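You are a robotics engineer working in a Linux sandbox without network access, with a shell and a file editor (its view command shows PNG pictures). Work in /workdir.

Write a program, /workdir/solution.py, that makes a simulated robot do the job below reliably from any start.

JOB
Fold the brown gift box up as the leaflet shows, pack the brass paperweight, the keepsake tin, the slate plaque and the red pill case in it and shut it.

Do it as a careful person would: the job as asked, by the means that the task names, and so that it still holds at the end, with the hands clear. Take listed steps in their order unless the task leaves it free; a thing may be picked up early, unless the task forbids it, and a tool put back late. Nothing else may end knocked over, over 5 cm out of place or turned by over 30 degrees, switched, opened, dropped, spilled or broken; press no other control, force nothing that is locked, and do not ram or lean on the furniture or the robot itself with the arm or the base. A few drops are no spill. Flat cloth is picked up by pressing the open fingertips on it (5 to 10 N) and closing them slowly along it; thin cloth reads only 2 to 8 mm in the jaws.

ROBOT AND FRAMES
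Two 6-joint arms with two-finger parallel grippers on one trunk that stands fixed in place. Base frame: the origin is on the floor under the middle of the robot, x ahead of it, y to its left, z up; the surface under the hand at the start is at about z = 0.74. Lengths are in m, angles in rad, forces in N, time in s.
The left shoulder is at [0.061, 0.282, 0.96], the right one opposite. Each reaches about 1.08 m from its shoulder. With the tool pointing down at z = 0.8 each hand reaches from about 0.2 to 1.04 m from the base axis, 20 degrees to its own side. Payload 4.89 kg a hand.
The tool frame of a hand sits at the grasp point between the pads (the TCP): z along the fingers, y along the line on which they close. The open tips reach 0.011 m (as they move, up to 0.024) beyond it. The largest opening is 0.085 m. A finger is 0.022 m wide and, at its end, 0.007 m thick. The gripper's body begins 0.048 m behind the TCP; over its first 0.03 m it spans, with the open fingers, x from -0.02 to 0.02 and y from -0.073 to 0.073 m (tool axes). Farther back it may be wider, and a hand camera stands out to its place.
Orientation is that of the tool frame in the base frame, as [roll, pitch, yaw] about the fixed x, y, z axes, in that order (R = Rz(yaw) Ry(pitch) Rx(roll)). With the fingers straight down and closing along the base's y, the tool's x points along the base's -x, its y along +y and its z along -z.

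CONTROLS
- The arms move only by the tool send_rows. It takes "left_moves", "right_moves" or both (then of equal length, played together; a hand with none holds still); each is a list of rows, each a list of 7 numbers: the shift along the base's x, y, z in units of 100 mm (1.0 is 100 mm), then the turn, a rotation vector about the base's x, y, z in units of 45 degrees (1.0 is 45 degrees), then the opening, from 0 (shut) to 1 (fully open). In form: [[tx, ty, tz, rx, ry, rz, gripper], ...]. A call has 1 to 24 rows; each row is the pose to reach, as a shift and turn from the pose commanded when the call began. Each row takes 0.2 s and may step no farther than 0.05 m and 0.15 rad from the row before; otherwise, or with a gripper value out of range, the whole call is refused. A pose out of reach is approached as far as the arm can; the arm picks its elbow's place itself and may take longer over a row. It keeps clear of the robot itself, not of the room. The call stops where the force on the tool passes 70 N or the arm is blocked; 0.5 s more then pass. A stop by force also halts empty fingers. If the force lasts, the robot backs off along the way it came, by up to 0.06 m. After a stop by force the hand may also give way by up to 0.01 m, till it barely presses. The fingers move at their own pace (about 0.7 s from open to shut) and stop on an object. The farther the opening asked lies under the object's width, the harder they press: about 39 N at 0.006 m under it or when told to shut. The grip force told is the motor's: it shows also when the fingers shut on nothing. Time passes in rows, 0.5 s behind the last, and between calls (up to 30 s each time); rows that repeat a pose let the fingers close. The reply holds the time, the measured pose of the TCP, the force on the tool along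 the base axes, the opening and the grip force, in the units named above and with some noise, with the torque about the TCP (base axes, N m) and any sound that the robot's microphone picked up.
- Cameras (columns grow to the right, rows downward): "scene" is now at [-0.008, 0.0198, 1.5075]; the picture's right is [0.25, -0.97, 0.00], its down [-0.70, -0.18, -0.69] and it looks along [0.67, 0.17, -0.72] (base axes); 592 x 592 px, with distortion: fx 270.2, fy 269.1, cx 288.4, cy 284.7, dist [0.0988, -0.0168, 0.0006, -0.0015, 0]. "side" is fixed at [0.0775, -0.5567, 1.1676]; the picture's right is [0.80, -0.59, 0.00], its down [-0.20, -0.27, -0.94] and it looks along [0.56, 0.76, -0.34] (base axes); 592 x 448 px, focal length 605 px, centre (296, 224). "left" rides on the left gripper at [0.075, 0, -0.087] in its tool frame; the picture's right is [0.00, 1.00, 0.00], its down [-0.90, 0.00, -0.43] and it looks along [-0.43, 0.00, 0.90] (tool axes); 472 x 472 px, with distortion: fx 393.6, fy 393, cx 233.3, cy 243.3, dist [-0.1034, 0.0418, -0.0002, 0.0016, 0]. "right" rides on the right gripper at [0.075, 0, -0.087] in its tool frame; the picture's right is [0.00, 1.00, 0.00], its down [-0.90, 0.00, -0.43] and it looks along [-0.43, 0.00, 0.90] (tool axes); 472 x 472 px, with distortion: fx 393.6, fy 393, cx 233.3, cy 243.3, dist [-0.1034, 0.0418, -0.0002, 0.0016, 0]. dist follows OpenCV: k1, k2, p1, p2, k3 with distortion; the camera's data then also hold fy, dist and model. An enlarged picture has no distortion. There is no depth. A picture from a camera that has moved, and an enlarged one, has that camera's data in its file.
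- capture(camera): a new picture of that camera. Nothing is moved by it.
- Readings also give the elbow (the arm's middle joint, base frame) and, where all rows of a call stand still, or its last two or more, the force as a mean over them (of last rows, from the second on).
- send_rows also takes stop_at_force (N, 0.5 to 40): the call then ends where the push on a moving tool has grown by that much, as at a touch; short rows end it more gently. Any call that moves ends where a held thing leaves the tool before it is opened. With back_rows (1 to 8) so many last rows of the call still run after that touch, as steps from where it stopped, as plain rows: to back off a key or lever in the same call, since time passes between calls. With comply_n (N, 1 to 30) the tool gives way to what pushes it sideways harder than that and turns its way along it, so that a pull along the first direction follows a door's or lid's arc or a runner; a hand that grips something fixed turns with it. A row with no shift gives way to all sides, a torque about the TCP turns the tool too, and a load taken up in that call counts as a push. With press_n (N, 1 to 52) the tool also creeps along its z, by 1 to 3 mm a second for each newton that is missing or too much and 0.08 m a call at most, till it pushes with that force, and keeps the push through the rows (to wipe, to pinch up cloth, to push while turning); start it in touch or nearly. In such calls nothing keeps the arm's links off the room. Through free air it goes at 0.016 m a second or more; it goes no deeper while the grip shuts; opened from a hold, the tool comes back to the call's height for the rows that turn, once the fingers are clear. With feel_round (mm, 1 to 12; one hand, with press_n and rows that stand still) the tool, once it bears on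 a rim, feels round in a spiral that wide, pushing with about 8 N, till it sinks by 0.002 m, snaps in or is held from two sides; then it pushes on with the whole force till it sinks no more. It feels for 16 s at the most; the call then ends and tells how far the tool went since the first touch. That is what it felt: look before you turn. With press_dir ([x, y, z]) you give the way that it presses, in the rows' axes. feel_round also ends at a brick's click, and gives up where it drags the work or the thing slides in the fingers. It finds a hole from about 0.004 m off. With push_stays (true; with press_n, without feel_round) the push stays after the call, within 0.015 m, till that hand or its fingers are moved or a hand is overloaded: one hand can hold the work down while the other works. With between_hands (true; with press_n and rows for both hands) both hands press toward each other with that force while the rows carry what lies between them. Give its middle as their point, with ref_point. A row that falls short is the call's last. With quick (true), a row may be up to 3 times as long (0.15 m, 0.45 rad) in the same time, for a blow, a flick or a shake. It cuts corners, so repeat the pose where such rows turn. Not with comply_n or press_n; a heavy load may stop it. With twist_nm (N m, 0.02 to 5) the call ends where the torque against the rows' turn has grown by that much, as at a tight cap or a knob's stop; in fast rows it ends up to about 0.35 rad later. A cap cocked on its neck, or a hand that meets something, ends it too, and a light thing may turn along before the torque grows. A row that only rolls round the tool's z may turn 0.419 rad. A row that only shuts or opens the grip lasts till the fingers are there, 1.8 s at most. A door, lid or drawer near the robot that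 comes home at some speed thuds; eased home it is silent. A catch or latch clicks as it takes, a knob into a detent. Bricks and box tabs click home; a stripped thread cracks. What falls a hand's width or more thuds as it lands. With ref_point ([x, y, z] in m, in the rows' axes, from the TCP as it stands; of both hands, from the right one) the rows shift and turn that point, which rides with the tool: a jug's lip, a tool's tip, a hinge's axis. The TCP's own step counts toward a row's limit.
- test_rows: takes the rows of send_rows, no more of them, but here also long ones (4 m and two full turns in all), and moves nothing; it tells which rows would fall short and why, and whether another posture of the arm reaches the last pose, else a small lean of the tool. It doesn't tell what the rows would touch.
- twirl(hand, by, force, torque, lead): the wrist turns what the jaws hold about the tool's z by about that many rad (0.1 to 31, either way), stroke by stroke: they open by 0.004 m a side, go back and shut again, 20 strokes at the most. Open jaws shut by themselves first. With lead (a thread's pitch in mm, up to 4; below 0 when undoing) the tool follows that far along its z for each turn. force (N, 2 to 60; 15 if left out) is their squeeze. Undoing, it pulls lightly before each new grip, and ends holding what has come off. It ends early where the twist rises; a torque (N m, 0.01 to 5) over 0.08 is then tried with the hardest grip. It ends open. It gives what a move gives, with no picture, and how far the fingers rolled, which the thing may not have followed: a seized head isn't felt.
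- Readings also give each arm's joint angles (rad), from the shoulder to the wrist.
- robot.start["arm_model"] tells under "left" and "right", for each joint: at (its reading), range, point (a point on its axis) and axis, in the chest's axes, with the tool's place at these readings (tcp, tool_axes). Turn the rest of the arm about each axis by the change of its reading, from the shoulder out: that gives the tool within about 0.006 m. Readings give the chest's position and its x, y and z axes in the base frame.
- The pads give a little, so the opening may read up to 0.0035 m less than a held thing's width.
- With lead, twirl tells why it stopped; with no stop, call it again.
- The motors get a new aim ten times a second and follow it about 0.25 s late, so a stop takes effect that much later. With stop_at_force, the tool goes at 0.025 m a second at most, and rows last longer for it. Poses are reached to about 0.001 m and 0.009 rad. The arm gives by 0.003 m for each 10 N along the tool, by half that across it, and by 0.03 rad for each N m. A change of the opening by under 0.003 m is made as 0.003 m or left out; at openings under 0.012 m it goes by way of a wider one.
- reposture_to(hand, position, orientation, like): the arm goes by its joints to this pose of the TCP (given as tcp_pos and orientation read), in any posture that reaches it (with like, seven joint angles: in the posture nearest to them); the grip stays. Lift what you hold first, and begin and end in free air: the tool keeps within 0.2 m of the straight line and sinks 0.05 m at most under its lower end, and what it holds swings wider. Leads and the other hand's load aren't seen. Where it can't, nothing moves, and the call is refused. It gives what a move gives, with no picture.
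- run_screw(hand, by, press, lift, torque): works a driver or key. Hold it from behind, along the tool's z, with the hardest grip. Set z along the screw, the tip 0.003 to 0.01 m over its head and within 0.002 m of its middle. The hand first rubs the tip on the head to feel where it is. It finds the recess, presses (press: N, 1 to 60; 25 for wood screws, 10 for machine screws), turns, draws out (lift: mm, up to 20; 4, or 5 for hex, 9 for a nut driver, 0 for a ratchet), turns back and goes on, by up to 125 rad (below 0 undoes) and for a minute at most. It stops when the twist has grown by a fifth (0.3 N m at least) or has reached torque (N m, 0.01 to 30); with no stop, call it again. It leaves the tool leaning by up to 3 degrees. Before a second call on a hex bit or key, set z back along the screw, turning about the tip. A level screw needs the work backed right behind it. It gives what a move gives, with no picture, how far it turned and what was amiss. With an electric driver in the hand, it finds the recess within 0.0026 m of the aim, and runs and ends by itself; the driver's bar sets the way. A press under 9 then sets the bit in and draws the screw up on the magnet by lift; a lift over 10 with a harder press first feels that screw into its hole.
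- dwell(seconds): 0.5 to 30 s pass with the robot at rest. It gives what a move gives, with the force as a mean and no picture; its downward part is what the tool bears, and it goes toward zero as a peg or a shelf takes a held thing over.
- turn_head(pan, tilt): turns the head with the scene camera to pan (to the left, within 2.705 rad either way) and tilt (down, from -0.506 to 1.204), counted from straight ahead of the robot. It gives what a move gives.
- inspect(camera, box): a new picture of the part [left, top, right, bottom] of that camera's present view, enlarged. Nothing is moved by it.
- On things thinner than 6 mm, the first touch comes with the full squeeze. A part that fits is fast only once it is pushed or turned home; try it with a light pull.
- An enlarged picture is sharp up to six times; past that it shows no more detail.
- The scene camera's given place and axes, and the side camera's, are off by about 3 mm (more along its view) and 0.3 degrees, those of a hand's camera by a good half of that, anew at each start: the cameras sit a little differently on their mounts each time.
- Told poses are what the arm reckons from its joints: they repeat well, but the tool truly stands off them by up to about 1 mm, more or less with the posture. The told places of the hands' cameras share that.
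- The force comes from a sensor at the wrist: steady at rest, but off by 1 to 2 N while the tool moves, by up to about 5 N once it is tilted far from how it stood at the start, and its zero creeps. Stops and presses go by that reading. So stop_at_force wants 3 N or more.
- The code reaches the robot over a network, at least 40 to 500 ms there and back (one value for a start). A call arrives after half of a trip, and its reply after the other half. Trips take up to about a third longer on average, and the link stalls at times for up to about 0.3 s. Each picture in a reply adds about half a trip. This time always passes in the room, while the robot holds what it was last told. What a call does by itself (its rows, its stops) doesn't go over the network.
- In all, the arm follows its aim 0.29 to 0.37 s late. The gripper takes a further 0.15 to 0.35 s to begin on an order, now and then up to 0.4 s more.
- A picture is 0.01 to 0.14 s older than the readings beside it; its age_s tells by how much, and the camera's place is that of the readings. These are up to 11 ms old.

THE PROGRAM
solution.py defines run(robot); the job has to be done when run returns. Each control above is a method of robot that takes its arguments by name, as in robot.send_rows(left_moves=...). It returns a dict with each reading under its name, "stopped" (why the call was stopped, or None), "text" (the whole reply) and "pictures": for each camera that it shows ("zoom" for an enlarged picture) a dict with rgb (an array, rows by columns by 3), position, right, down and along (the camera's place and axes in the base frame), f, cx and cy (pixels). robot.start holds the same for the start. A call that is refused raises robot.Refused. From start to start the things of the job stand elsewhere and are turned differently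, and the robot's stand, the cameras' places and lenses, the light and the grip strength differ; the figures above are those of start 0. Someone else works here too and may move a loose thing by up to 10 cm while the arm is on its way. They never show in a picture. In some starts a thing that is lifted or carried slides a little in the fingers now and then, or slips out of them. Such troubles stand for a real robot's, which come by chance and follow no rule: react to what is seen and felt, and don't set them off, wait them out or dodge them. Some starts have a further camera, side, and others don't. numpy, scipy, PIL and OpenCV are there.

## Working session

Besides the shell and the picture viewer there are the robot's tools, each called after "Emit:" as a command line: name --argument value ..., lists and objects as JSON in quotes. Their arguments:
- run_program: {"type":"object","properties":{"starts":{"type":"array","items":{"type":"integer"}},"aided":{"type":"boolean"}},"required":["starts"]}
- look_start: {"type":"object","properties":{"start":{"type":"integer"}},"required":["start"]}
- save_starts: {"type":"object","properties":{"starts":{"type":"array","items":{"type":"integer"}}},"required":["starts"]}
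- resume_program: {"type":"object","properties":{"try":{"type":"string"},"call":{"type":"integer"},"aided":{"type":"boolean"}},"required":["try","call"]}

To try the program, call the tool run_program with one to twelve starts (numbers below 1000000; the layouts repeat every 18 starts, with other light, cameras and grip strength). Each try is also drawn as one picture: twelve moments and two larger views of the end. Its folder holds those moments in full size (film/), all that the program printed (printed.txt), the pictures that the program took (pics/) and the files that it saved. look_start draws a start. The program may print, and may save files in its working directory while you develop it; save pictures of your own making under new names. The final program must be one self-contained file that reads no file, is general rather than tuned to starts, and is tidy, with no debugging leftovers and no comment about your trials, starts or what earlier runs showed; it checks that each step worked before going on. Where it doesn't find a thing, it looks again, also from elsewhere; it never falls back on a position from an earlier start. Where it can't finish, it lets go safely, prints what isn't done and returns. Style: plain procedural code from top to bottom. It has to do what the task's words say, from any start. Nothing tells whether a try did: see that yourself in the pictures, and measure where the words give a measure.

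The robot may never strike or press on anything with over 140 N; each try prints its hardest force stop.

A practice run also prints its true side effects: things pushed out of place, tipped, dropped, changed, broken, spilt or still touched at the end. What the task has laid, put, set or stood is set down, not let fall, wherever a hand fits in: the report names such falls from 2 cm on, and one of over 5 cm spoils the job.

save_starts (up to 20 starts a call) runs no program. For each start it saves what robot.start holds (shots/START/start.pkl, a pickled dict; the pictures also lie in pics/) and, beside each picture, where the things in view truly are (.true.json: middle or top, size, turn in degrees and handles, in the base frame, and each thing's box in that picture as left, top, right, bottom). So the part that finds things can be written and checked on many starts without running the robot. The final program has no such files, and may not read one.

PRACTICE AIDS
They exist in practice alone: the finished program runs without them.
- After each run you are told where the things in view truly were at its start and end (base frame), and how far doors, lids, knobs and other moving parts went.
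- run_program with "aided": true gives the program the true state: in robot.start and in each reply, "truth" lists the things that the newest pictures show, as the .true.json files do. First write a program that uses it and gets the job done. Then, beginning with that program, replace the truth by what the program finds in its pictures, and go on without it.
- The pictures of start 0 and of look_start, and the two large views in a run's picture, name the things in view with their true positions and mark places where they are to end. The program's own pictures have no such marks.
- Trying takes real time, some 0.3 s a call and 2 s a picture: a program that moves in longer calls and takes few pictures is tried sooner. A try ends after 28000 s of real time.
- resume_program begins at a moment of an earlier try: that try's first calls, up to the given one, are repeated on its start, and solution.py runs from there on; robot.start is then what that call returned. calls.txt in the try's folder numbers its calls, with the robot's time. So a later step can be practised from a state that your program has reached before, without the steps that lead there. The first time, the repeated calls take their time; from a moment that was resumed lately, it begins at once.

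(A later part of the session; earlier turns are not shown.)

```bash
cd /workdir && cat solution.py | sed -n 1,420p
```

```text
"""Folds the gift box as its leaflet shows, packs the four gifts and shuts it.

Lengths are in mm and angles in degrees. The box frame lies under the middle of the box's floor:
u points to its right side, v to its lid, z up. A side s is 1 for right and -1 for left.
A pose is (position of the TCP, axes of the tool, opening).
"""
from types import SimpleNamespace

import cv2
import numpy as np
from scipy.optimize import minimize
from scipy.spatial.transform import Rotation

TABLE = 740.0
CARD = 3.0
DOWN = (0, 0, -1)
HAND = {1: 'right', -1: 'left'}
SIDE = {1: 'right side', -1: 'left side'}
WING = {1: 'right wing', -1: 'left wing'}
EAR = {(1, 1): 'right back ear', (1, -1): 'right front ear', (-1, 1): 'left back ear', (-1, -1): 'left front ear'}

# Each panel: the panel it hangs on, a point of their crease, the way out from it, and its outline.
# The floor and the back wall each count their bend from the table, about the crease between them.
PANELS = {
    'floor': (None, (0, 76.5), (0, -1), [(86.5, -76.5), (86.5, 76.5), (-86.5, 76.5), (-86.5, -76.5)]),
    'front wall': ('floor', (0, -76.5), (0, -1), [(87.2, -76.5), (87.2, -128.3), (-87.2, -128.3), (-87.2, -76.5)]),
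    'wall top': ('front wall', (0, -128.3), (0, -1), [(83, -128.3), (83, -135), (-83, -135), (-83, -128.3)]),
    'inner wall': ('wall top', (0, -135), (0, -1), [(82.5, -135), (80.3, -183.5), (-80.3, -183.5), (-82.5, -135)]),
    'back wall': (None, (0, 76.5), (0, 1), [(86, 76.5), (86, 128.3), (-86, 128.3), (-86, 76.5)]),
    'lid': ('back wall', (0, 128.3), (0, 1), [(82, 128.3), (82, 270), (-82, 270), (-82, 128.3)]),
    'flap': ('lid', (0, 270), (0, 1), [(76.5, 270), (76.5, 295), (65, 312.5), (-65, 312.5), (-76.5, 295), (-76.5, 270)]),
    **{SIDE[s]: ('floor', (s * 86.5, 0), (s, 0), [(s * 86.5, -74), (s * 136.3, -74), (s * 136.3, 74), (s * 86.5, 74)])
       for s in HAND},
    **{EAR[s, e]: (SIDE[s], (0, e * 73.5), (0, e), [(s * u, e * v) for u, v in (
        (88.8, 73.5), (134.5, 73.5), (134.5, 112.5), (125, 132.5), (88.8, 132.5))]) for s, e in EAR},
    **{WING[s]: ('lid', (s * 82, 0), (s, 0), [(s * u, v) for u, v in (
        (82, 135), (100, 146), (114, 162), (123.8, 181.5), (123.8, 247), (82, 263))]) for s in HAND},
}
MIDDLE = np.array([0, 63.0, 0])

# Each gift: length, width, height, and its place (u, v) in the box.
GIFTS = {
    'brass paperweight': (42, 42, 17, (0, 31)),
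    'keepsake tin': (50, 50, 18, (0, -25)),
    'slate plaque': (50, 40, 17, (-50, 2)),
    'red pill case': (66, 40, 17, (50, 2)),
}

# Where the middle of the blank is turned, and where the floor lies for folding the body and the lid.
TURNING_PLACE = np.array([530.0, 80.0])
BODY_PLACE = np.array([515.0, 70.0])
LID_PLACE = np.array([470.0, 60.0])
WORK_YAW = -90.0

# The upright axis of each arm, and how far from it a hand that points straight down can work.
SHOULDER = {s: np.array([60.0, -s * 420]) for s in HAND}
REACH = 890

S = SimpleNamespace()


# ---------------------------------------------------------------- geometry

def sin(a):
    return np.sin(np.radians(a))


def cos(a):
    return np.cos(np.radians(a))


def tan(a):
    return np.tan(np.radians(a))


def norm(v):
    return np.linalg.norm(v, axis=-1)


def unit(v):
    return np.asarray(v, float) / norm(v)


def wrapped(a, period=360):
    return (a + period / 2) % period - period / 2


def rotation(vector):
    return cv2.Rodrigues(np.asarray(vector, float))[0]


def rotation_vector(axes):
    return Rotation.from_matrix(axes).as_rotvec()


def yawed(a):
    return rotation([0, 0, np.radians(a)])


def set_box(xy, yaw):
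    S.origin, S.yaw, S.axes = np.array([xy[0], xy[1], TABLE]), wrapped(yaw), yawed(yaw)


def place(p):
    """From the box frame to the base frame."""
    return S.origin + np.asarray(p, float) @ S.axes.T


def prism(outline, height):
    return np.array([(x, y, z) for z in (0, height) for x, y in outline], float)


def box_solids(xy, yaw, bends):
    """The corners of every panel, for a box that lies at xy and has its creases bent so."""
    frames = {None: (yawed(yaw), np.array([xy[0], xy[1], TABLE]))}
    solids = []
    for name, (parent, root, out, outline) in PANELS.items():
        axes, origin = frames[parent]
        root = np.array([*root, CARD / 2])
        bent = axes @ rotation(np.radians(bends.get(name, 0)) * np.array([out[1], -out[0], 0]))
        frames[name] = bent, origin + axes @ root - bent @ root
        solids.append(prism(outline, CARD) @ bent.T + frames[name][1])
    return solids


# ---------------------------------------------------------------- moving the hands

def note(reply):
    S.reply = reply
    S.clicked = S.clicked or 'click' in reply['text']


def measured(s):
    return (np.array(S.reply[HAND[s] + '_tcp_pos']) * 1000,
            Rotation.from_euler('xyz', S.reply[HAND[s] + '_orientation']).as_matrix())


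def force(s):
    return np.array(S.reply[HAND[s] + '_ft_force'])


def gap(s):
    return S.reply[HAND[s] + '_opening'] * 1000


def tip_length(opening):
    """How far the fingertips reach beyond the TCP."""
    return np.sqrt(57.5 ** 2 - (opening / 2 - 5.7) ** 2) - 32.8


def pose(p, along, camera, opening=0.0, dx=0.0):
    """The fingertips at p (or their point dx toward the camera), all in the box frame."""
    z = unit(along)
    x = unit(camera - z * (z @ camera))
    axes = S.axes @ np.column_stack([x, np.cross(z, x), z])
    return place(p) - axes @ [dx, 0, tip_length(opening)], axes, opening


def upright(xy, z, azimuth, opening):
    """The fingertips z over the table point xy, the camera on the side given by azimuth."""
    return np.array([xy[0], xy[1], TABLE + z + tip_length(opening)]), yawed(azimuth) @ np.diag([1.0, -1, -1]), opening


def shifted(q, by):
    return q[0] + by, q[1], q[2]


def opened(q, opening):
    return q[0], q[1], opening


def over(q, z=130):
    return shifted(q, [0, 0, max(0, TABLE + z - q[0][2])])


def raised(s, z=130):
    """Over where hand s is, and a little toward its shoulder if the arm is stretched out."""
    wrist = (S.aim[s][0] - 240 * S.aim[s][1][:, 2])[:2] - SHOULDER[s]
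    return shifted(over(S.aim[s], z), [*unit(wrist) * min(0, REACH - norm(wrist)), 0])


def bearing(s, axes):
    """The camera's azimuth, counted within the wrist's range."""
    stop = 25 if s > 0 else -20
    return (np.degrees(np.arctan2(axes[1, 0], axes[0, 0])) - stop) % 360 + stop


def rows_through(s, poses, step):
    """Cuts the way through the poses into rows, turning the wrist the way that it is free to go."""
    rows, last = [], S.aim[s]
    for goal in poses:
        a, b = bearing(s, last[1]), bearing(s, goal[1])
        halfway = (last[0] + goal[0]) / 2, upright((0, 0), 0, (a + b) / 2, 0)[1], goal[2]
        for q in [halfway, goal] if abs(a - b) > 150 else [goal]:
            shift, turn = q[0] - last[0], rotation_vector(q[1] @ last[1].T)
            n = int(np.ceil(max(norm(shift) / step, norm(turn) / 0.145, 1e-3)))
            rows += [(last[0] + shift * i / n, rotation(turn * i / n) @ last[1], q[2]) for i in range(1, n + 1)]
            last = q
    return rows


def move(plan, step=45.0, **options):
    """Takes each hand of the plan through its poses. False after a light stop; a hard one raises RuntimeError."""
    lifted_off = {s for s in S.pressing & plan.keys() if norm(force(s)) < 6}
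    S.pressing -= lifted_off
    for s in plan:
        if s in lifted_off or norm(measured(s)[0] - S.aim[s][0]) > 2.5 + 0.6 * norm(force(s)):
            S.aim[s] = (*measured(s), S.aim[s][2])
    rows = {s: rows_through(s, poses, step) for s, poses in plan.items()}
    count = max(map(len, rows.values()))
    for first in range(0, count, 24):
        moves = {}
        for s in rows:
            part = (rows[s] + rows[s][-1:] * count)[first:min(count, first + 24)]
            position, axes, _ = S.aim[s]
            moves[HAND[s] + '_moves'] = [[*((p - position) / 100).tolist(),
                                          *(rotation_vector(r @ axes.T) / (np.pi / 4)).tolist(),
                                          float(np.clip(g / 85, 0, 1))] for p, r, g in part]
            S.aim[s] = part[-1]
        note(S.robot.send_rows(**moves, **options))
        stopped = S.reply['stopped']
        short = [s for s in HAND if stopped or HAND[s] + ' hand out of reach' in S.reply['text']]
        for s in short:
            S.aim[s] = (*measured(s), S.aim[s][2])
        if stopped and ('left the tool' in stopped or 'as much as was asked' in stopped):
            return False
        if short:
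            raise RuntimeError(stopped or 'a pose was out of reach')
    return True


def wait(seconds):
    note(S.robot.dwell(seconds=seconds))


def park(*sides, z=200):
    """Out to the sides, clear of the box and of the head camera's view of it."""
    goals = {s: upright((480, 70 - s * 300), z, -s * 90, S.aim[s][2]) for s in sides}
    plan = {s: [raised(s, min(z, 150)), q] for s, q in goals.items() if norm(q[0] - S.aim[s][0]) > 20}
    if plan:
        move(plan)


def stand_back(*sides):
    """Clear of the head camera's view of the whole table."""
    move({s: [raised(s, 200), upright((380, -s * 420), 260, -s * 90, 85)] for s in sides})


def leaning(s, u, v, z=CARD, lean=25):
    """Hand s shut, the edge of its fingertips at (u, v, z), leaning out to its own side."""
    return pose((u, v, z), (-s * sin(lean), 0, -cos(lean)), (s, 0, 0), dx=11)


def pressing(q, push):
    """The pose to ask for, so that the arm's give makes it press down with about that force at q."""
    return shifted(q, np.array([-0.11, 0, -0.44]) * push - [0, 0, 1])


def press(s, push):
    """Hand s presses down on what lies just under it, and keeps that push till it is moved.

    The pose that the robot then aims at is known only roughly, till the hand has been lifted off.
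    """
    move({s: [S.aim[s]] * 4}, press_n=push, push_stays=True, press_dir=[-0.25, 0, -1])
    S.aim[s] = pressing((measured(s)[0], *S.aim[s][1:]), push - 3)
    S.pressing.add(s)


def work(s, poses):
    """Takes hand s through the poses, and on to the last one if a light stop ends the way."""
    if not move({s: poses}):
        move({s: poses[-1:]})


# ---------------------------------------------------------------- seeing

def project(picture, points):
    d = points / 1000 - picture['position']
    depth = np.maximum(d @ picture['along'], 1e-3)
    x, y = d @ picture['right'] / depth, d @ picture['down'] / depth
    if picture.get('dist') is not None:
        k1, k2, p1, p2, k3 = picture['dist']
        r2 = np.minimum(x * x + y * y, 2.5)
        gain = 1 + r2 * (k1 + r2 * (k2 + r2 * k3))
        x, y = (x * gain + 2 * p1 * x * y + p2 * (r2 + 2 * x * x), y * gain + 2 * p2 * x * y + p1 * (r2 + 2 * y * y))
    return np.stack([picture['f'] * x + picture['cx'], picture.get('fy', picture['f']) * y + picture['cy']], -1)


def overhead(picture, centre, half, scale, z=CARD, warp=np.eye(2, 3)):
    """The picture laid out on the level z round centre. The grid is askew, so that no edge runs along it."""
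    n = int(2 * half / scale)
    grid = yawed(17)[:2, :2] * scale
    first = centre[:2] - grid @ [n / 2, n / 2]
    xy = np.stack(np.meshgrid(np.arange(n), np.arange(n)), -1) @ grid.T + first
    points = np.dstack([xy @ warp[:, :2].T + warp[:, 2], np.full((n, n), TABLE + z)])
    rgb = cv2.remap(np.asarray(picture['rgb'], np.float32), project(picture, points).astype(np.float32), None, cv2.INTER_LINEAR)
    return SimpleNamespace(rgb=rgb, log=np.log(rgb + 4), seen=rgb.max(2) > 0, xy=xy, z=TABLE + z, scale=scale,
                           first=first, to_grid=np.linalg.inv(grid), eye=np.array(picture['position']) * 1000)


def head_view(centre, half, scale=1.0, z=CARD):
    """An enlarged picture of the head camera, laid out on the table."""
    ring = project(S.lens, np.array([[centre[0] + half * cos(a), centre[1] + half * sin(a), TABLE] for a in range(0, 360, 30)]))
    size = np.array(S.lens['rgb'].shape[1::-1]) - 1
    side = min(np.ptp(ring, axis=0).max(), size.min())
    corner = np.clip((ring.min(0) + ring.max(0) - side) / 2, 0, size - side)
    reply = S.robot.inspect(camera='scene', box=[int(x) for x in (*corner, *(corner + side))])
    S.picture = reply['pictures']['zoom']
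    return overhead(S.picture, centre, half, scale, z, S.warp)


def hand_view(s, centre, half, scale=1.0, z=CARD):
    return overhead(S.robot.capture(camera=HAND[s])['pictures'][HAND[s]], centre, half, scale, z)


def silhouette(view, solids):
    """The cells of the view that the solids cover."""
    mask = np.zeros(view.seen.shape, np.uint8)
    for corners in solids:
        ray = corners - view.eye
        xy = view.eye[:2] + ray[:, :2] * (view.z - view.eye[2]) / ray[:, 2:]
        cells = np.round((xy - view.first) @ view.to_grid.T * 16).astype(np.int32)
        cv2.fillConvexPoly(mask, cv2.convexHull(cells), 1, cv2.LINE_8, 4)
    return mask


def grown(view, mask, by):
    return cv2.distanceTransform((mask == 0).astype(np.uint8), cv2.DIST_L2, 3) * view.scale <= by


def gathered(view, weight, solids):
    mask = silhouette(view, solids)
    return cv2.mean(weight, mask)[0] * cv2.countNonZero(mask)


def best_fit(score, values, steps):
    """Changes the values till their score is highest: one by one in ever finer steps, and then all together."""
    values, steps = np.array(values, float), np.diag(np.array(steps, float))
    best = score(values)
    for fineness in (1, 2, 4, 8, 16, 32):
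        for _ in range(20):
            before = best
            for step in (*steps / fineness, *-steps / fineness):
                trial = score(values + step)
                if trial > best:
                    values, best = values + step, trial
            if best == before:
                break
    simplex = np.vstack([values, values + steps / 4])
    return minimize(lambda x: -score(x), values, method='Nelder-Mead', options={'initial_simplex': simplex, 'maxfev': 250}).x


def warmth(view):
    return view.log[..., 0] - view.log[..., 2]


def card_weight(view, expected):
    """1 on card, -1 on the table, and 0 where a dark hand or the picture's edge hides both."""
    light = view.log.mean(2)
    inside = view.seen & (expected > 0)
    around = view.seen & grown(view, expected, 60) & ~inside
    if not inside.any() or not around.any():
        raise RuntimeError('the box is out of view')
    card, table = np.percentile(warmth(view)[inside], 70), np.percentile(warmth(view)[around], 40)
    weight = np.clip((2 * warmth(view) - card - table) / max(card - table, 0.2) * 1.5, -1, 1)
    hidden = (light < np.percentile(light[around], 70) - 0.75) & (weight < 0)
    return np.where(view.seen & ~hidden, weight, 0).astype(np.float32)


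def agreement(view, weight, solids):
    """Near 1 if there is card just inside the solids' outline and table just outside."""
    mask = silhouette(view, solids)
    inner, outer = grown(view, 1 - mask, 8) & (mask > 0), grown(view, mask, 8) & (mask == 0)
    return (weight[inner].sum() - weight[outer].sum()) / max(1, np.abs(weight[inner | outer]).sum())


def fit_box(view, *loose):
    """Fits the place of the box, and the bends of the loose panels, to the view. Tells how well it agrees."""
    def solids_of(x):
        return box_solids(x[:2], x[2], {**S.bends, **dict(zip(loose, x[3:]))})

    def score(x):
        return gathered(view, weight, solids_of(x)) if min(x[3:], default=0) >= 0 else -np.inf

    values = [*S.origin[:2], S.yaw, *(S.bends.get(name, 0) for name in loose)]
    weight = card_weight(view, silhouette(view, solids_of(values)))
    for _ in range(2 if loose else 1):
        for i in range(3, len(values)):
            values = max(([*values[:i], bend, *values[i + 1:]] for bend in (values[i], *range(0, 121, 8))), key=score)
        values = best_fit(score, values, [8, 8, 3] + [8] * len(loose))
    set_box(values[:2], values[2])
    S.bends.update(zip(loose, values[3:]))
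    return agreement(view, weight, solids_of(values))


def search_box():
    """Sets the box to the place and yaw at which it matches the head camera's whole view best."""
    S.lens = S.robot.capture(camera='scene')['pictures']['scene']
    view = overhead(S.lens, np.array([600.0, 100.0]), 600, 4)
    level = np.median(warmth(view)[view.seen])
    weight = np.clip((warmth(view) - level) / 0.2 - 1, -1, 1) * view.seen
    n, half = len(weight), int(290 / view.scale)
    middle = view.xy[n // 2, n // 2]
    best = -np.inf
    for yaw in range(0, 360, 4):
        offset = (yawed(yaw) @ MIDDLE)[:2]
        mask = silhouette(view, box_solids(middle - offset, yaw, S.bends))
        inner, outer = grown(view, 1 - mask, 25) & (mask > 0), grown(view, mask, 25) & (mask == 0)
        pattern = (0.3 * mask + 0.7 * inner - outer)[n // 2 - half:n // 2 + half + 1, n // 2 - half:n // 2 + half + 1]
        _, score, _, (column, row) = cv2.minMaxLoc(cv2.filter2D(weight.astype(np.float32), -1, pattern.astype(np.float32),
                                                                borderType=cv2.BORDER_CONSTANT))
        if score > best:
            best = score
            set_box(view.xy[row, column] - offset, yaw)


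def blurred(view, image, by):
    return cv2.GaussianBlur(image.astype(np.float32), (0, 0), max(0.6, by / view.scale))
```

```bash
cd /workdir && python3 - <<'E'
from PIL import Image, ImageDraw
import glob, collections
ds=sorted(glob.glob('runs/066_start*'))
W=Image.new('RGB',(4*400,3*440))
for i,d in enumerate(ds):
    im=Image.open(d+'/film.png').convert('RGB')
    x,y=(i%4)*400,(i//4)*440
    W.paste(im.crop((255,765,375,845)).resize((400,267),Image.LANCZOS),(x,y))
    W.paste(im.crop((840,880,1100,1000)).resize((368,170),Image.LANCZOS),(x+16,y+268))
    ImageDraw.Draw(W).text((x+4,y+4),d[-3:],fill='red')
    L=[l.split() for l in open(d+'/calls.txt')]
    print(d[-3:],dict(collections.Counter(l[3] for l in L)), {' '.join(l[4:]) for l in L})
W.save('dev/ends_066.png')
E
sed -n 421,860p solution.py
```

```text
147 {'send_rows': 262, 'turn_head': 1, 'capture': 16, 'inspect': 43, 'dwell': 14} {''}
148 {'send_rows': 255, 'turn_head': 1, 'capture': 17, 'inspect': 43, 'dwell': 14} {''}
149 {'send_rows': 255, 'turn_head': 1, 'capture': 16, 'inspect': 43, 'dwell': 14} {''}
150 {'send_rows': 243, 'turn_head': 1, 'capture': 15, 'inspect': 42, 'dwell': 14} {''}
151 {'send_rows': 254, 'turn_head': 1, 'capture': 15, 'inspect': 43, 'dwell': 14} {''}
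152 {'send_rows': 261, 'turn_head': 1, 'capture': 15, 'inspect': 45, 'dwell': 14} {''}
153 {'send_rows': 243, 'turn_head': 1, 'capture': 15, 'inspect': 42, 'dwell': 14} {''}
154 {'send_rows': 229, 'turn_head': 1, 'capture': 13, 'inspect': 42, 'dwell': 14} {''}
155 {'send_rows': 240, 'turn_head': 1, 'capture': 15, 'inspect': 41, 'dwell': 14} {''}
156 {'send_rows': 250, 'turn_head': 1, 'capture': 15, 'inspect': 43, 'dwell': 14} {''}
157 {'send_rows': 246, 'turn_head': 1, 'capture': 15, 'inspect': 43, 'dwell': 14} {''}
158 {'send_rows': 233, 'turn_head': 1, 'capture': 14, 'inspect': 41, 'dwell': 14} {''}
def slopes(view, blur):
    """The change of the colours' logarithms for each mm, along the columns and along the rows."""
    image = blurred(view, view.log, blur)
    return [cv2.Sobel(image, -1, dx, 1 - dx, scale=1 / 8 / view.scale) for dx in (1, 0)]


def bare_table(view):
    """The cells of plain table top that hang together with those round the box."""
    across, along = slopes(view, 2)
    plain = (np.sqrt((across ** 2 + along ** 2).mean(2)) < 0.009) & view.seen
    plain = ~grown(view, ~plain, 5)
    box = silhouette(view, box_solids(S.origin, S.yaw, S.bends))
    labels = cv2.connectedComponents((plain & (box == 0)).astype(np.uint8), connectivity=4)[1]
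    counts = np.bincount(labels[grown(view, box, 50)])
    counts[0] = 0
    return np.isin(labels, np.flatnonzero(counts > 0.1 * counts.sum()))


def match_gift(view, name, allowed, yaws):
    """Where, among the allowed cells, the gift's outline, colour and lettering match best: (match, xy, yaw)."""
    length, width, _, _ = GIFTS[name]
    across, along = slopes(view, 0.7)
    xx, yy, xy = (across ** 2).mean(2), (along ** 2).mean(2), (across * along).mean(2)
    strength = xx + yy + 0.012 ** 2
    edges = (xx - yy) / strength, 2 * xy / strength
    cool = view.seen & (warmth(view) <= np.percentile(warmth(view)[view.seen], 50))
    tint = view.log - np.median(view.log[cool], axis=0)
    red = np.clip((tint[..., 0] - tint[..., 1] - 0.3) / 0.3, 0, 1)
    yellow = np.clip((tint[..., 1] - tint[..., 2] - 0.3) / 0.2, 0, 1) * (1 - red)
    grey = np.maximum(np.clip(2 - (tint[..., 0] - tint[..., 2]) / 0.17, 0, 1), view.rgb.min(2) > 215)
    colour = {'red pill case': red, 'brass paperweight': yellow}.get(name, grey)
    colour = np.minimum(1, blurred(view, colour, width / 4) * 2) * allowed
    strokes = cv2.morphologyEx(view.log.mean(2), cv2.MORPH_TOPHAT, np.ones((int(5 / view.scale) * 2 + 1,) * 2))
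    lettering = np.clip(strokes / 0.35 - 0.4, 0, 1)
    n = int(length * 0.75 / view.scale)
    offsets = view.xy[:2 * n + 1, :2 * n + 1] - view.xy[n, n]
    best = (0, view.first, 0)
    for yaw in yaws if length > width else [0]:
        local = np.abs(offsets @ yawed(yaw)[:2, :2]) - [length / 2, width / 2]
        outside = local.max(2) if length > width else norm(offsets) - length / 2
        rim = np.exp(-0.5 * ((outside + 0.5) / max(1.0, view.scale * 0.7)) ** 2)
        angle = 2 * np.arctan2(*np.gradient(outside))
        match = sum(cv2.filter2D(e, -1, (rim * f(angle) / rim.sum()).astype(np.float32)) for e, f in zip(edges, (np.cos, np.sin)))
        if name == 'slate plaque':
            line = np.all(local < [-7, -14], axis=2)
            margin = (outside < -3) & ~line
            pattern = (line / line.sum() - margin / margin.sum()).astype(np.float32)
            match += 0.4 * np.maximum(0, np.minimum(cv2.filter2D(lettering, -1, pattern) / 0.45, 1) - match)
        _, score, _, (column, row) = cv2.minMaxLoc(match * colour)
        if score > best[0]:
            best = score, view.xy[row, column], yaw
    return best


def track_box(*loose):
    """Finds the box anew with the head camera, and with it the bends of the loose panels."""
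    bends = dict(S.bends)
    if fit_box(head_view(place(MIDDLE), 310), *loose) < 0.68:
        S.bends = bends
        search_box()
        if fit_box(head_view(place(MIDDLE), 310), *loose) < 0.55:
            raise RuntimeError('the box was not found as it should be')


def find_blank():
    """Looks for the flat blank, with other poses of the head if need be."""
    stand_back(*HAND)
    for pan in (0.1, 0.5, -0.4):
        S.reply = S.robot.turn_head(pan=pan, tilt=0.9)
        S.warp, S.bends = np.eye(2, 3), {}
        search_box()
        if fit_box(head_view(place(MIDDLE), 310)) > 0.6:
            return True
    return False


def note_gifts(view):
    """Adds the gifts that the view shows on the table or in the box to those found, the best match first."""
    allowed = silhouette(view, [S.table]) * view.seen
    matches = {}
    while len(S.gifts) < len(GIFTS):
        for xy, _ in S.gifts.values():
            allowed[norm(view.xy - xy) < 35] = 0
        for name in GIFTS.keys() - S.gifts.keys():
            if name not in matches or any(norm(matches[name][1] - xy) < 35 for xy, _ in S.gifts.values()):
                matches[name] = match_gift(view, name, allowed, range(0, 180, 6))
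        name = max(matches, key=lambda name: matches[name][0])
        match, *lies = matches.pop(name)
        if match < 0.6:
            break
        S.gifts[name] = lies


def find_gifts():
    """Finds the gifts with the head camera, and looks for missing ones from above. Gives the head's view."""
    stand_back(*HAND)
    view = head_view(np.array([620.0, 0.0]), 420, 1.6, 17)
    if S.table is None:
        outline = cv2.convexHull(view.xy[bare_table(view)].astype(np.float32))[:, 0]
        S.table = np.column_stack([outline, np.full(len(outline), view.z)])
    S.gifts = {}
    note_gifts(view)
    for s, xy in ((1, (720, -130)), (1, (480, -130)), (1, (480, 80)), (-1, (700, 100)), (-1, (480, 300))):
        if len(S.gifts) < len(GIFTS):
            move({s: [upright(xy, 320, -s * 90, 85)]})
            note_gifts(hand_view(s, np.array(xy, float), 300, 1.2, 17))
            stand_back(s)
    return view


def calibrate():
    """Corrects the cameras by the flat blank, as the right hand's camera sees it from two opposite sides."""
    stand_back(*HAND)
    track_box()
    middle = place(MIDDLE)
    head = overhead(S.picture, middle, 310, 1.0)
    seen = []
    for azimuth in (-90, 90):
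        move({1: [upright(middle[:2] + [0, 90 * sin(azimuth)], 320, azimuth, 85)]})
        if fit_box(hand_view(1, middle, 310)) < 0.6:
            return False
        seen.append(np.array([*S.origin[:2], S.yaw]))
    x, y, yaw = np.mean(seen, axis=0)
    set_box((x, y), yaw)
    S.hand_error[1] = yawed(90)[:2, :2] @ (seen[0] - seen[1])[:2] / 2
    solids = box_solids((x, y), yaw, {})
    weight = card_weight(head, silhouette(head, solids))

    def warp_of(p):
        stretch = np.reshape(p[2:], (2, 2))
        return np.column_stack([np.eye(2) + stretch, p[:2] - stretch @ middle[:2]])

    def score(p):
        warp = warp_of(p)
        return gathered(head, weight, [np.column_stack([c[:, :2] @ warp[:, :2].T + warp[:, 2], c[:, 2]]) for c in solids])

    S.warp = warp_of(best_fit(score, np.zeros(6), [6, 6] + [0.02] * 4))
    park(1)
    return True


# ---------------------------------------------------------------- handling the gifts

def reaches(s, xy, spare=0):
    return norm(xy - SHOULDER[s]) < REACH - spare


def radius(name):
    length, width, _, _ = GIFTS[name]
    return length / 2 if length == width else np.hypot(length, width) / 2


def in_box(xy):
    return bool(np.all(np.abs((xy - S.origin[:2]) @ S.axes[:2, :2]) < [86, 76]))


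def choose_grip(s, name, lean):
    """Oblong gifts are taken by their ends, round ones where the fingers have most room.

    A hand that has to lean does so toward its shoulder, and takes whichever faces allow that.
    """
    length, width, _, _ = GIFTS[name]
    xy, yaw = S.gifts[name]
    natural = np.degrees(np.arctan2(*(SHOULDER[s] - xy)[::-1])) if lean else -s * 100
    leeway = 90 if lean else 180

    def room(azimuth):
        fingers = [xy + k * (length / 2 + 14) * np.array([sin(azimuth), -cos(azimuth)]) for k in (1, -1)]
        free = [norm(f - p) - radius(other) for f in fingers for other, (p, _) in S.gifts.items() if other != name]
        if S.built and in_box(xy):
            free += [np.min([70, 55] - np.abs((f - S.origin[:2]) @ S.axes[:2, :2])) + 12 for f in fingers]
        return min([30] + free) - abs(azimuth - natural) / 100

    turns = [yaw + 90 - natural] if length > width else range(0, 180, 10)
    azimuth = max((natural + wrapped(turn, leeway) for turn in turns), key=room)
    span = length if abs(wrapped(yaw + 90 - azimuth, 180)) < 45 else width
    return SimpleNamespace(azimuth=azimuth, lean=lean, span=span)


def gripping(grip, xy, z, spare):
    """The hand in that grip with its fingertips z over the table point xy, and opened by spare more than the gift."""
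    axes = yawed(grip.azimuth) @ rotation([0, np.radians(grip.lean), 0]) @ np.diag([1.0, -1, -1])
    tips = np.array([*xy, TABLE + z]) + yawed(grip.azimuth) @ [-10, 0, 11] * sin(grip.lean)
    return tips - axes[:, 2] * tip_length(grip.span), axes, grip.span + spare


def holds(s, grip):
    return abs(gap(s) - grip.span + 1) < 4.5


def release(s, opening):
    move({s: [opened(S.aim[s], opening)]})
    move({s: [raised(s, 110)]})
    S.carrier = None


def pick_up(s, name):
    """Looks at the gift from close by and grips it. Gives the grip, or None if it has no hold."""
    xy, yaw = S.gifts[name]
    floor = CARD if S.built and in_box(xy) else 0
    grip, spare = choose_grip(s, name, 0 if reaches(s, xy) else 35), 10 if floor else 16
    look, height_on_way = gripping(grip, xy, 107, spare), 200 if S.built else 130
    move({s: [raised(s, height_on_way), over(look, height_on_way), look]})
    view = hand_view(s, xy, 110, 0.7, floor + GIFTS[name][2])
    match, xy, yaw = match_gift(view, name, norm(view.xy - xy) < 25, yaw + np.arange(-12, 13, 2))
    if match < 0.58:
        return None
    xy = xy - yawed(grip.azimuth)[:2, :2] @ S.hand_error[s]
    S.gifts[name] = xy, yaw
    grip = choose_grip(s, name, grip.lean)
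    move({s: [gripping(grip, xy, z, spare) for z in ((77, 67) if floor else (34, 26))]})
    if not move({s: [gripping(grip, xy, floor + 4, spare)]}, stop_at_force=8):
        move({s: [shifted(S.aim[s], [0, 0, 2])]})
    move({s: [opened(S.aim[s], grip.span - 8)]})
    if not holds(s, grip):
        return release(s, grip.span + spare)
    S.carrier = s
    return grip


def carry(s, grip, *stations):
    """Takes the gripped gift through the stations, each a place and a height. Lets go if it is lost on the way."""
    poses = [gripping(grip, xy, z, -8) for xy, z in stations]
    if move({s: [over(S.aim[s], poses[0][0][2] - TABLE)] + poses}) and holds(s, grip):
        return True
    release(s, grip.span + 6)
    return False


def set_down(s, grip, xy, height, floor):
    """Carries the gripped gift to xy at that height, and lowers it till it stands on the floor given."""
    if not carry(s, grip, (xy, height), (xy, floor + 24)):
        return False
    low = shifted(S.aim[s], [0, 0, -22])
    move({s: [low]}, stop_at_force=5)
    stands = holds(s, grip) and measured(s)[0][2] < low[0][2] + 10
    release(s, grip.span + 6)
    return stands


def needed_room(view):
    """The cells that the blank sweeps on its way to the work place, and those that the hands need there."""
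    start, turn = place(MIDDLE)[:2], wrapped(WORK_YAW - S.yaw)
    via = TURNING_PLACE if abs(turn) > 12 else start
    stations = [(start + (via - start) * t, S.yaw) for t in np.linspace(0, 1, 10)]
    stations += [(via, S.yaw + turn * t) for t in np.linspace(0, 1, 30)]
    solids = [c for xy, yaw in stations for c in box_solids(xy - (yawed(yaw) @ MIDDLE)[:2], yaw, {})]
    hands = prism([(165, -215), (165, 335), (-165, 335), (-165, -215)], 1) @ yawed(WORK_YAW).T
    solids += [hands + [*xy, TABLE] for xy in (BODY_PLACE, LID_PLACE)]
    return grown(view, silhouette(view, solids), 15)


def set_aside(view, name, taken):
    """Puts the gift on the nearest spot of bare table outside the taken cells."""
    xy, _ = S.gifts[name]
    s = 1 if reaches(1, xy) or xy[1] < 0 else -1
    free = bare_table(view)
    for p, _ in S.gifts.values():
        free |= norm(view.xy - p) < 55
    free = cv2.morphologyEx(free.astype(np.uint8), cv2.MORPH_CLOSE, np.ones((9, 9))) & silhouette(view, [S.table])
    free = ~grown(view, free == 0, radius(name)) & ~grown(view, taken, radius(name) + 4)
    free &= reaches(1, view.xy, 25) & reaches(s, view.xy) & (view.xy[..., 0] > 330) & (view.xy[..., 1] < S.origin[1])
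    for other, (p, _) in S.gifts.items():
        if other != name:
            free &= norm(view.xy - p) > radius(name) + radius(other) + 24
    if not free.any():
        return False
    goal = view.xy[free][np.argmin(norm(view.xy[free] - xy))]
    grip = pick_up(s, name)
    done = grip is not None and set_down(s, grip, goal, 30, 0)
    if done:
        S.gifts[name] = goal, S.gifts[name][1]
    if s < 0 or not done:
        stand_back(s)
    return done


def make_room():
    """Sets aside the gifts that lie in the way or beyond the right hand's reach."""
    placed = {}
    for _ in range(7):
        view = find_gifts()
        for name in placed.keys() & S.gifts.keys():
            if norm(placed[name][0] - S.gifts[name][0]) < 20:
                S.gifts[name] = placed[name]
        taken = needed_room(view)
        hindering = [name for name, (xy, _) in S.gifts.items()
                     if norm(view.xy[taken] - xy).min() < radius(name) - 6 or not reaches(1, xy)]
        if not hindering:
            return len(S.gifts) == len(GIFTS)
        for name in sorted(hindering, key=lambda name: (reaches(1, S.gifts[name][0]), S.gifts[name][0][1])):
            if not set_aside(view, name, taken):
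                break
            placed[name] = S.gifts[name]
    return False


def put_in(name):
    """Brings the gift round the raised lid, looks once more where the box is, and sets it at its place there."""
    length, width, _, slot = GIFTS[name]
    u, v = (S.gifts[name][0] - S.origin[:2]) @ S.axes[:2, :2]
    grip = pick_up(1, name)
    if grip is None:
        return False
    if u > 130 or v > 130:
        if not carry(1, grip, (place((max(u, 200), v, 0))[:2], 30), (place((200, min(v, 0), 0))[:2], 30)):
            return False
        track_box('back wall')
    goal, grip.azimuth = place((*slot, 0))[:2], S.yaw - (90 if length == width else 0)
    if not set_down(1, grip, goal, 74, CARD):
        return False
    S.gifts[name] = goal, S.yaw + 90
    S.packed.add(name)
    return True


def pack():
    """Packs the gifts; one that is lost on the way is sought and taken again."""
    for _ in range(12):
        view = find_gifts()
        track_box('back wall')
        S.packed = {name for name in S.packed if name not in S.gifts or in_box(S.gifts[name][0])}
        left = [name for name in GIFTS if name in S.gifts and name not in S.packed]
        if not left:
            break
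        for name in sorted(left, key=lambda name: not in_box(S.gifts[name][0])):
            if not reaches(1, S.gifts[name][0]):
                set_aside(view, name, needed_room(view))
                break
            if not put_in(name):
                break
    return all(name in S.packed or name in S.gifts and in_box(S.gifts[name][0]) for name in GIFTS)


# ---------------------------------------------------------------- laying the blank straight

def on_card(p):
    """Whether a fingertip at p lies well inside the flat blank."""
    return all(any(cv2.pointPolygonTest(np.float32(outline), (p[0] + 24 * cos(a), p[1] + 24 * sin(a)), True) > -2
                   for _, _, _, outline in PANELS.values()) for a in range(0, 360, 30))


def slide_blank(goal, turn):
    """Presses the flat blank and slides its middle to goal: with one hand, or with two where it is to turn."""
    start, yaw = place(MIDDLE)[:2], S.yaw
    line = np.array([cos(-90 - turn / 2 - yaw), sin(-90 - turn / 2 - yaw), 0])
    if turn:
        spots = {s: next(MIDDLE + s * r * line for r in range(150, 0, -5) if on_card(MIDDLE + s * r * line)) for s in HAND}
    else:
        spots = {-1 if start[1] > 0 else 1: MIDDLE + 25 * unit([*(goal - start), 0]) @ S.axes}
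    paths = {s: [] for s in spots}
    for t in np.linspace(0, 1, 2 + int(max(abs(turn) / 6, norm(goal - start) / 15))):
        set_box(start + (goal - start) * t - (yawed(yaw + turn * t) @ MIDDLE)[:2], yaw + turn * t)
        for s, p in spots.items():
            paths[s].append(pose((p[0], p[1], CARD), DOWN - s * line * (0.27 if turn else 0.1), s * line, dx=11))
    move({s: [raised(s, 70), over(path[0], 70), shifted(path[0], [0, 0, 4])] for s, path in paths.items()})
    move({s: [pressing(path[0], 11)] for s, path in paths.items()}, step=4)
    move({s: [pressing(q, 11) for q in path] + [pressing(path[-1], 11), over(path[-1], 40), over(path[-1], 90)]
          for s, path in paths.items()})
    set_box(start + (goal - start) * 0.9 - (yawed(yaw + turn * 0.8) @ MIDDLE)[:2], yaw + turn * 0.8)


def lay_straight():
    """Slides the blank to where it can turn, and turns its lid away from the robot."""
    for _ in range(14):
        turn = wrapped(WORK_YAW - S.yaw)
        goal = TURNING_PLACE if abs(turn) > 12 else BODY_PLACE + (yawed(WORK_YAW) @ MIDDLE)[:2]
        off = norm(goal - place(MIDDLE)[:2])
        if abs(turn) < 4 and off < 12:
            return True
        if off > 75:
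            park(*HAND)
            slide_blank(goal, 0)
        else:
            slide_blank(goal, np.clip(turn * 1.2 + 0.01, -58, 58))
        if off > 75:
            park(*HAND)
        if fit_box(head_view(place(MIDDLE), 330)) < 0.7 and not find_blank():
            return False
    return False


# ---------------------------------------------------------------- folding the body

def take_hold(s, spot):
    """Hand s pins the card at the pose that spot gives, and the other one makes way. A strayed box is slid back."""
    loose = ['floor', 'back wall'] if S.built else []
    for _ in range(4):
        if norm(measured(s)[0] - spot()[0]) > 22 or force(s)[2] < 18:
            move({s: [raised(s, 150), over(spot(), 150)]})
            if force(-s)[2] < 18:
                track_box(*loose)
            move({s: [over(spot(), 150), shifted(spot(), [0, 0, 30]), shifted(spot(), [1, 0, 5])]})
            press(s, 30)
        park(-s)
        S.bends['back wall'] = 0
        track_box(*loose[:1])
        stray = (LID_PLACE if S.built else BODY_PLACE) - S.origin[:2]
        if norm(stray) < 25:
            return
        move({s: [shifted(S.aim[s], [*stray * 1.15, 0])]}, step=12)
        set_box(S.origin[:2] + stray, S.yaw)
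    raise RuntimeError('the box could not be slid to its place')


def pin_floor(s, v):
    take_hold(s, lambda: leaning(s, s * 40, v))


def edge_at(length, bend):
    """The lower corner of a panel's free edge: how far out from its crease, and how high."""
    return length * cos(bend) + CARD / 2 * sin(bend), length * sin(bend) + CARD / 2 * (1 - cos(bend))


def pusher(root, out):
    """The poses of a shut, upright hand whose fingers' narrow side is r out from a crease and z high."""
    return lambda r, z: pose((root[0] + out[0] * r, root[1] + out[1] * r, z), DOWN, (*out, 0), dx=-11)


def nudge_up(s, panel, finger, length, push, bend, rise=1.0):
    """Pushes against the edge of a flat panel and lifts it by friction, till the hand feels that it came along."""
    arc = [edge_at(length, a) for a in np.linspace(0, bend, 5)[1:]]
    clear, low = length + 9, -2.0
    work(s, [raised(s), over(finger(clear, 40)), finger(clear, 40), finger(clear, 10)])
    free = force(s)
    for wanted in (19, 21, 22, 23) if S.bends.get(panel, 0) < 20 else ():
        work(s, [finger(clear, 2), finger(clear, low)])
        low += np.clip((force(s)[2] - free[2] - 3.5) * 0.45, -2, 3)
        work(s, [finger(length + 2, low), finger(length - push, low)])
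        push += np.clip((wanted - norm((force(s) - free)[:2])) * 0.3, -2.5, 4)
        work(s, [finger(length - push, low)] + [finger(r - push, z * rise) for r, z in arc])
        lifted = norm((force(s) - free)[:2]) > 4
        work(s, [finger(clear, arc[-1][1]), finger(clear, 6)])
        if lifted:
            break
    work(s, [finger(clear, low + 3.5)])


def push_up(s, finger, length, drop):
    """Drives the fingertips under the lifted edge and pushes the panel upright."""
```

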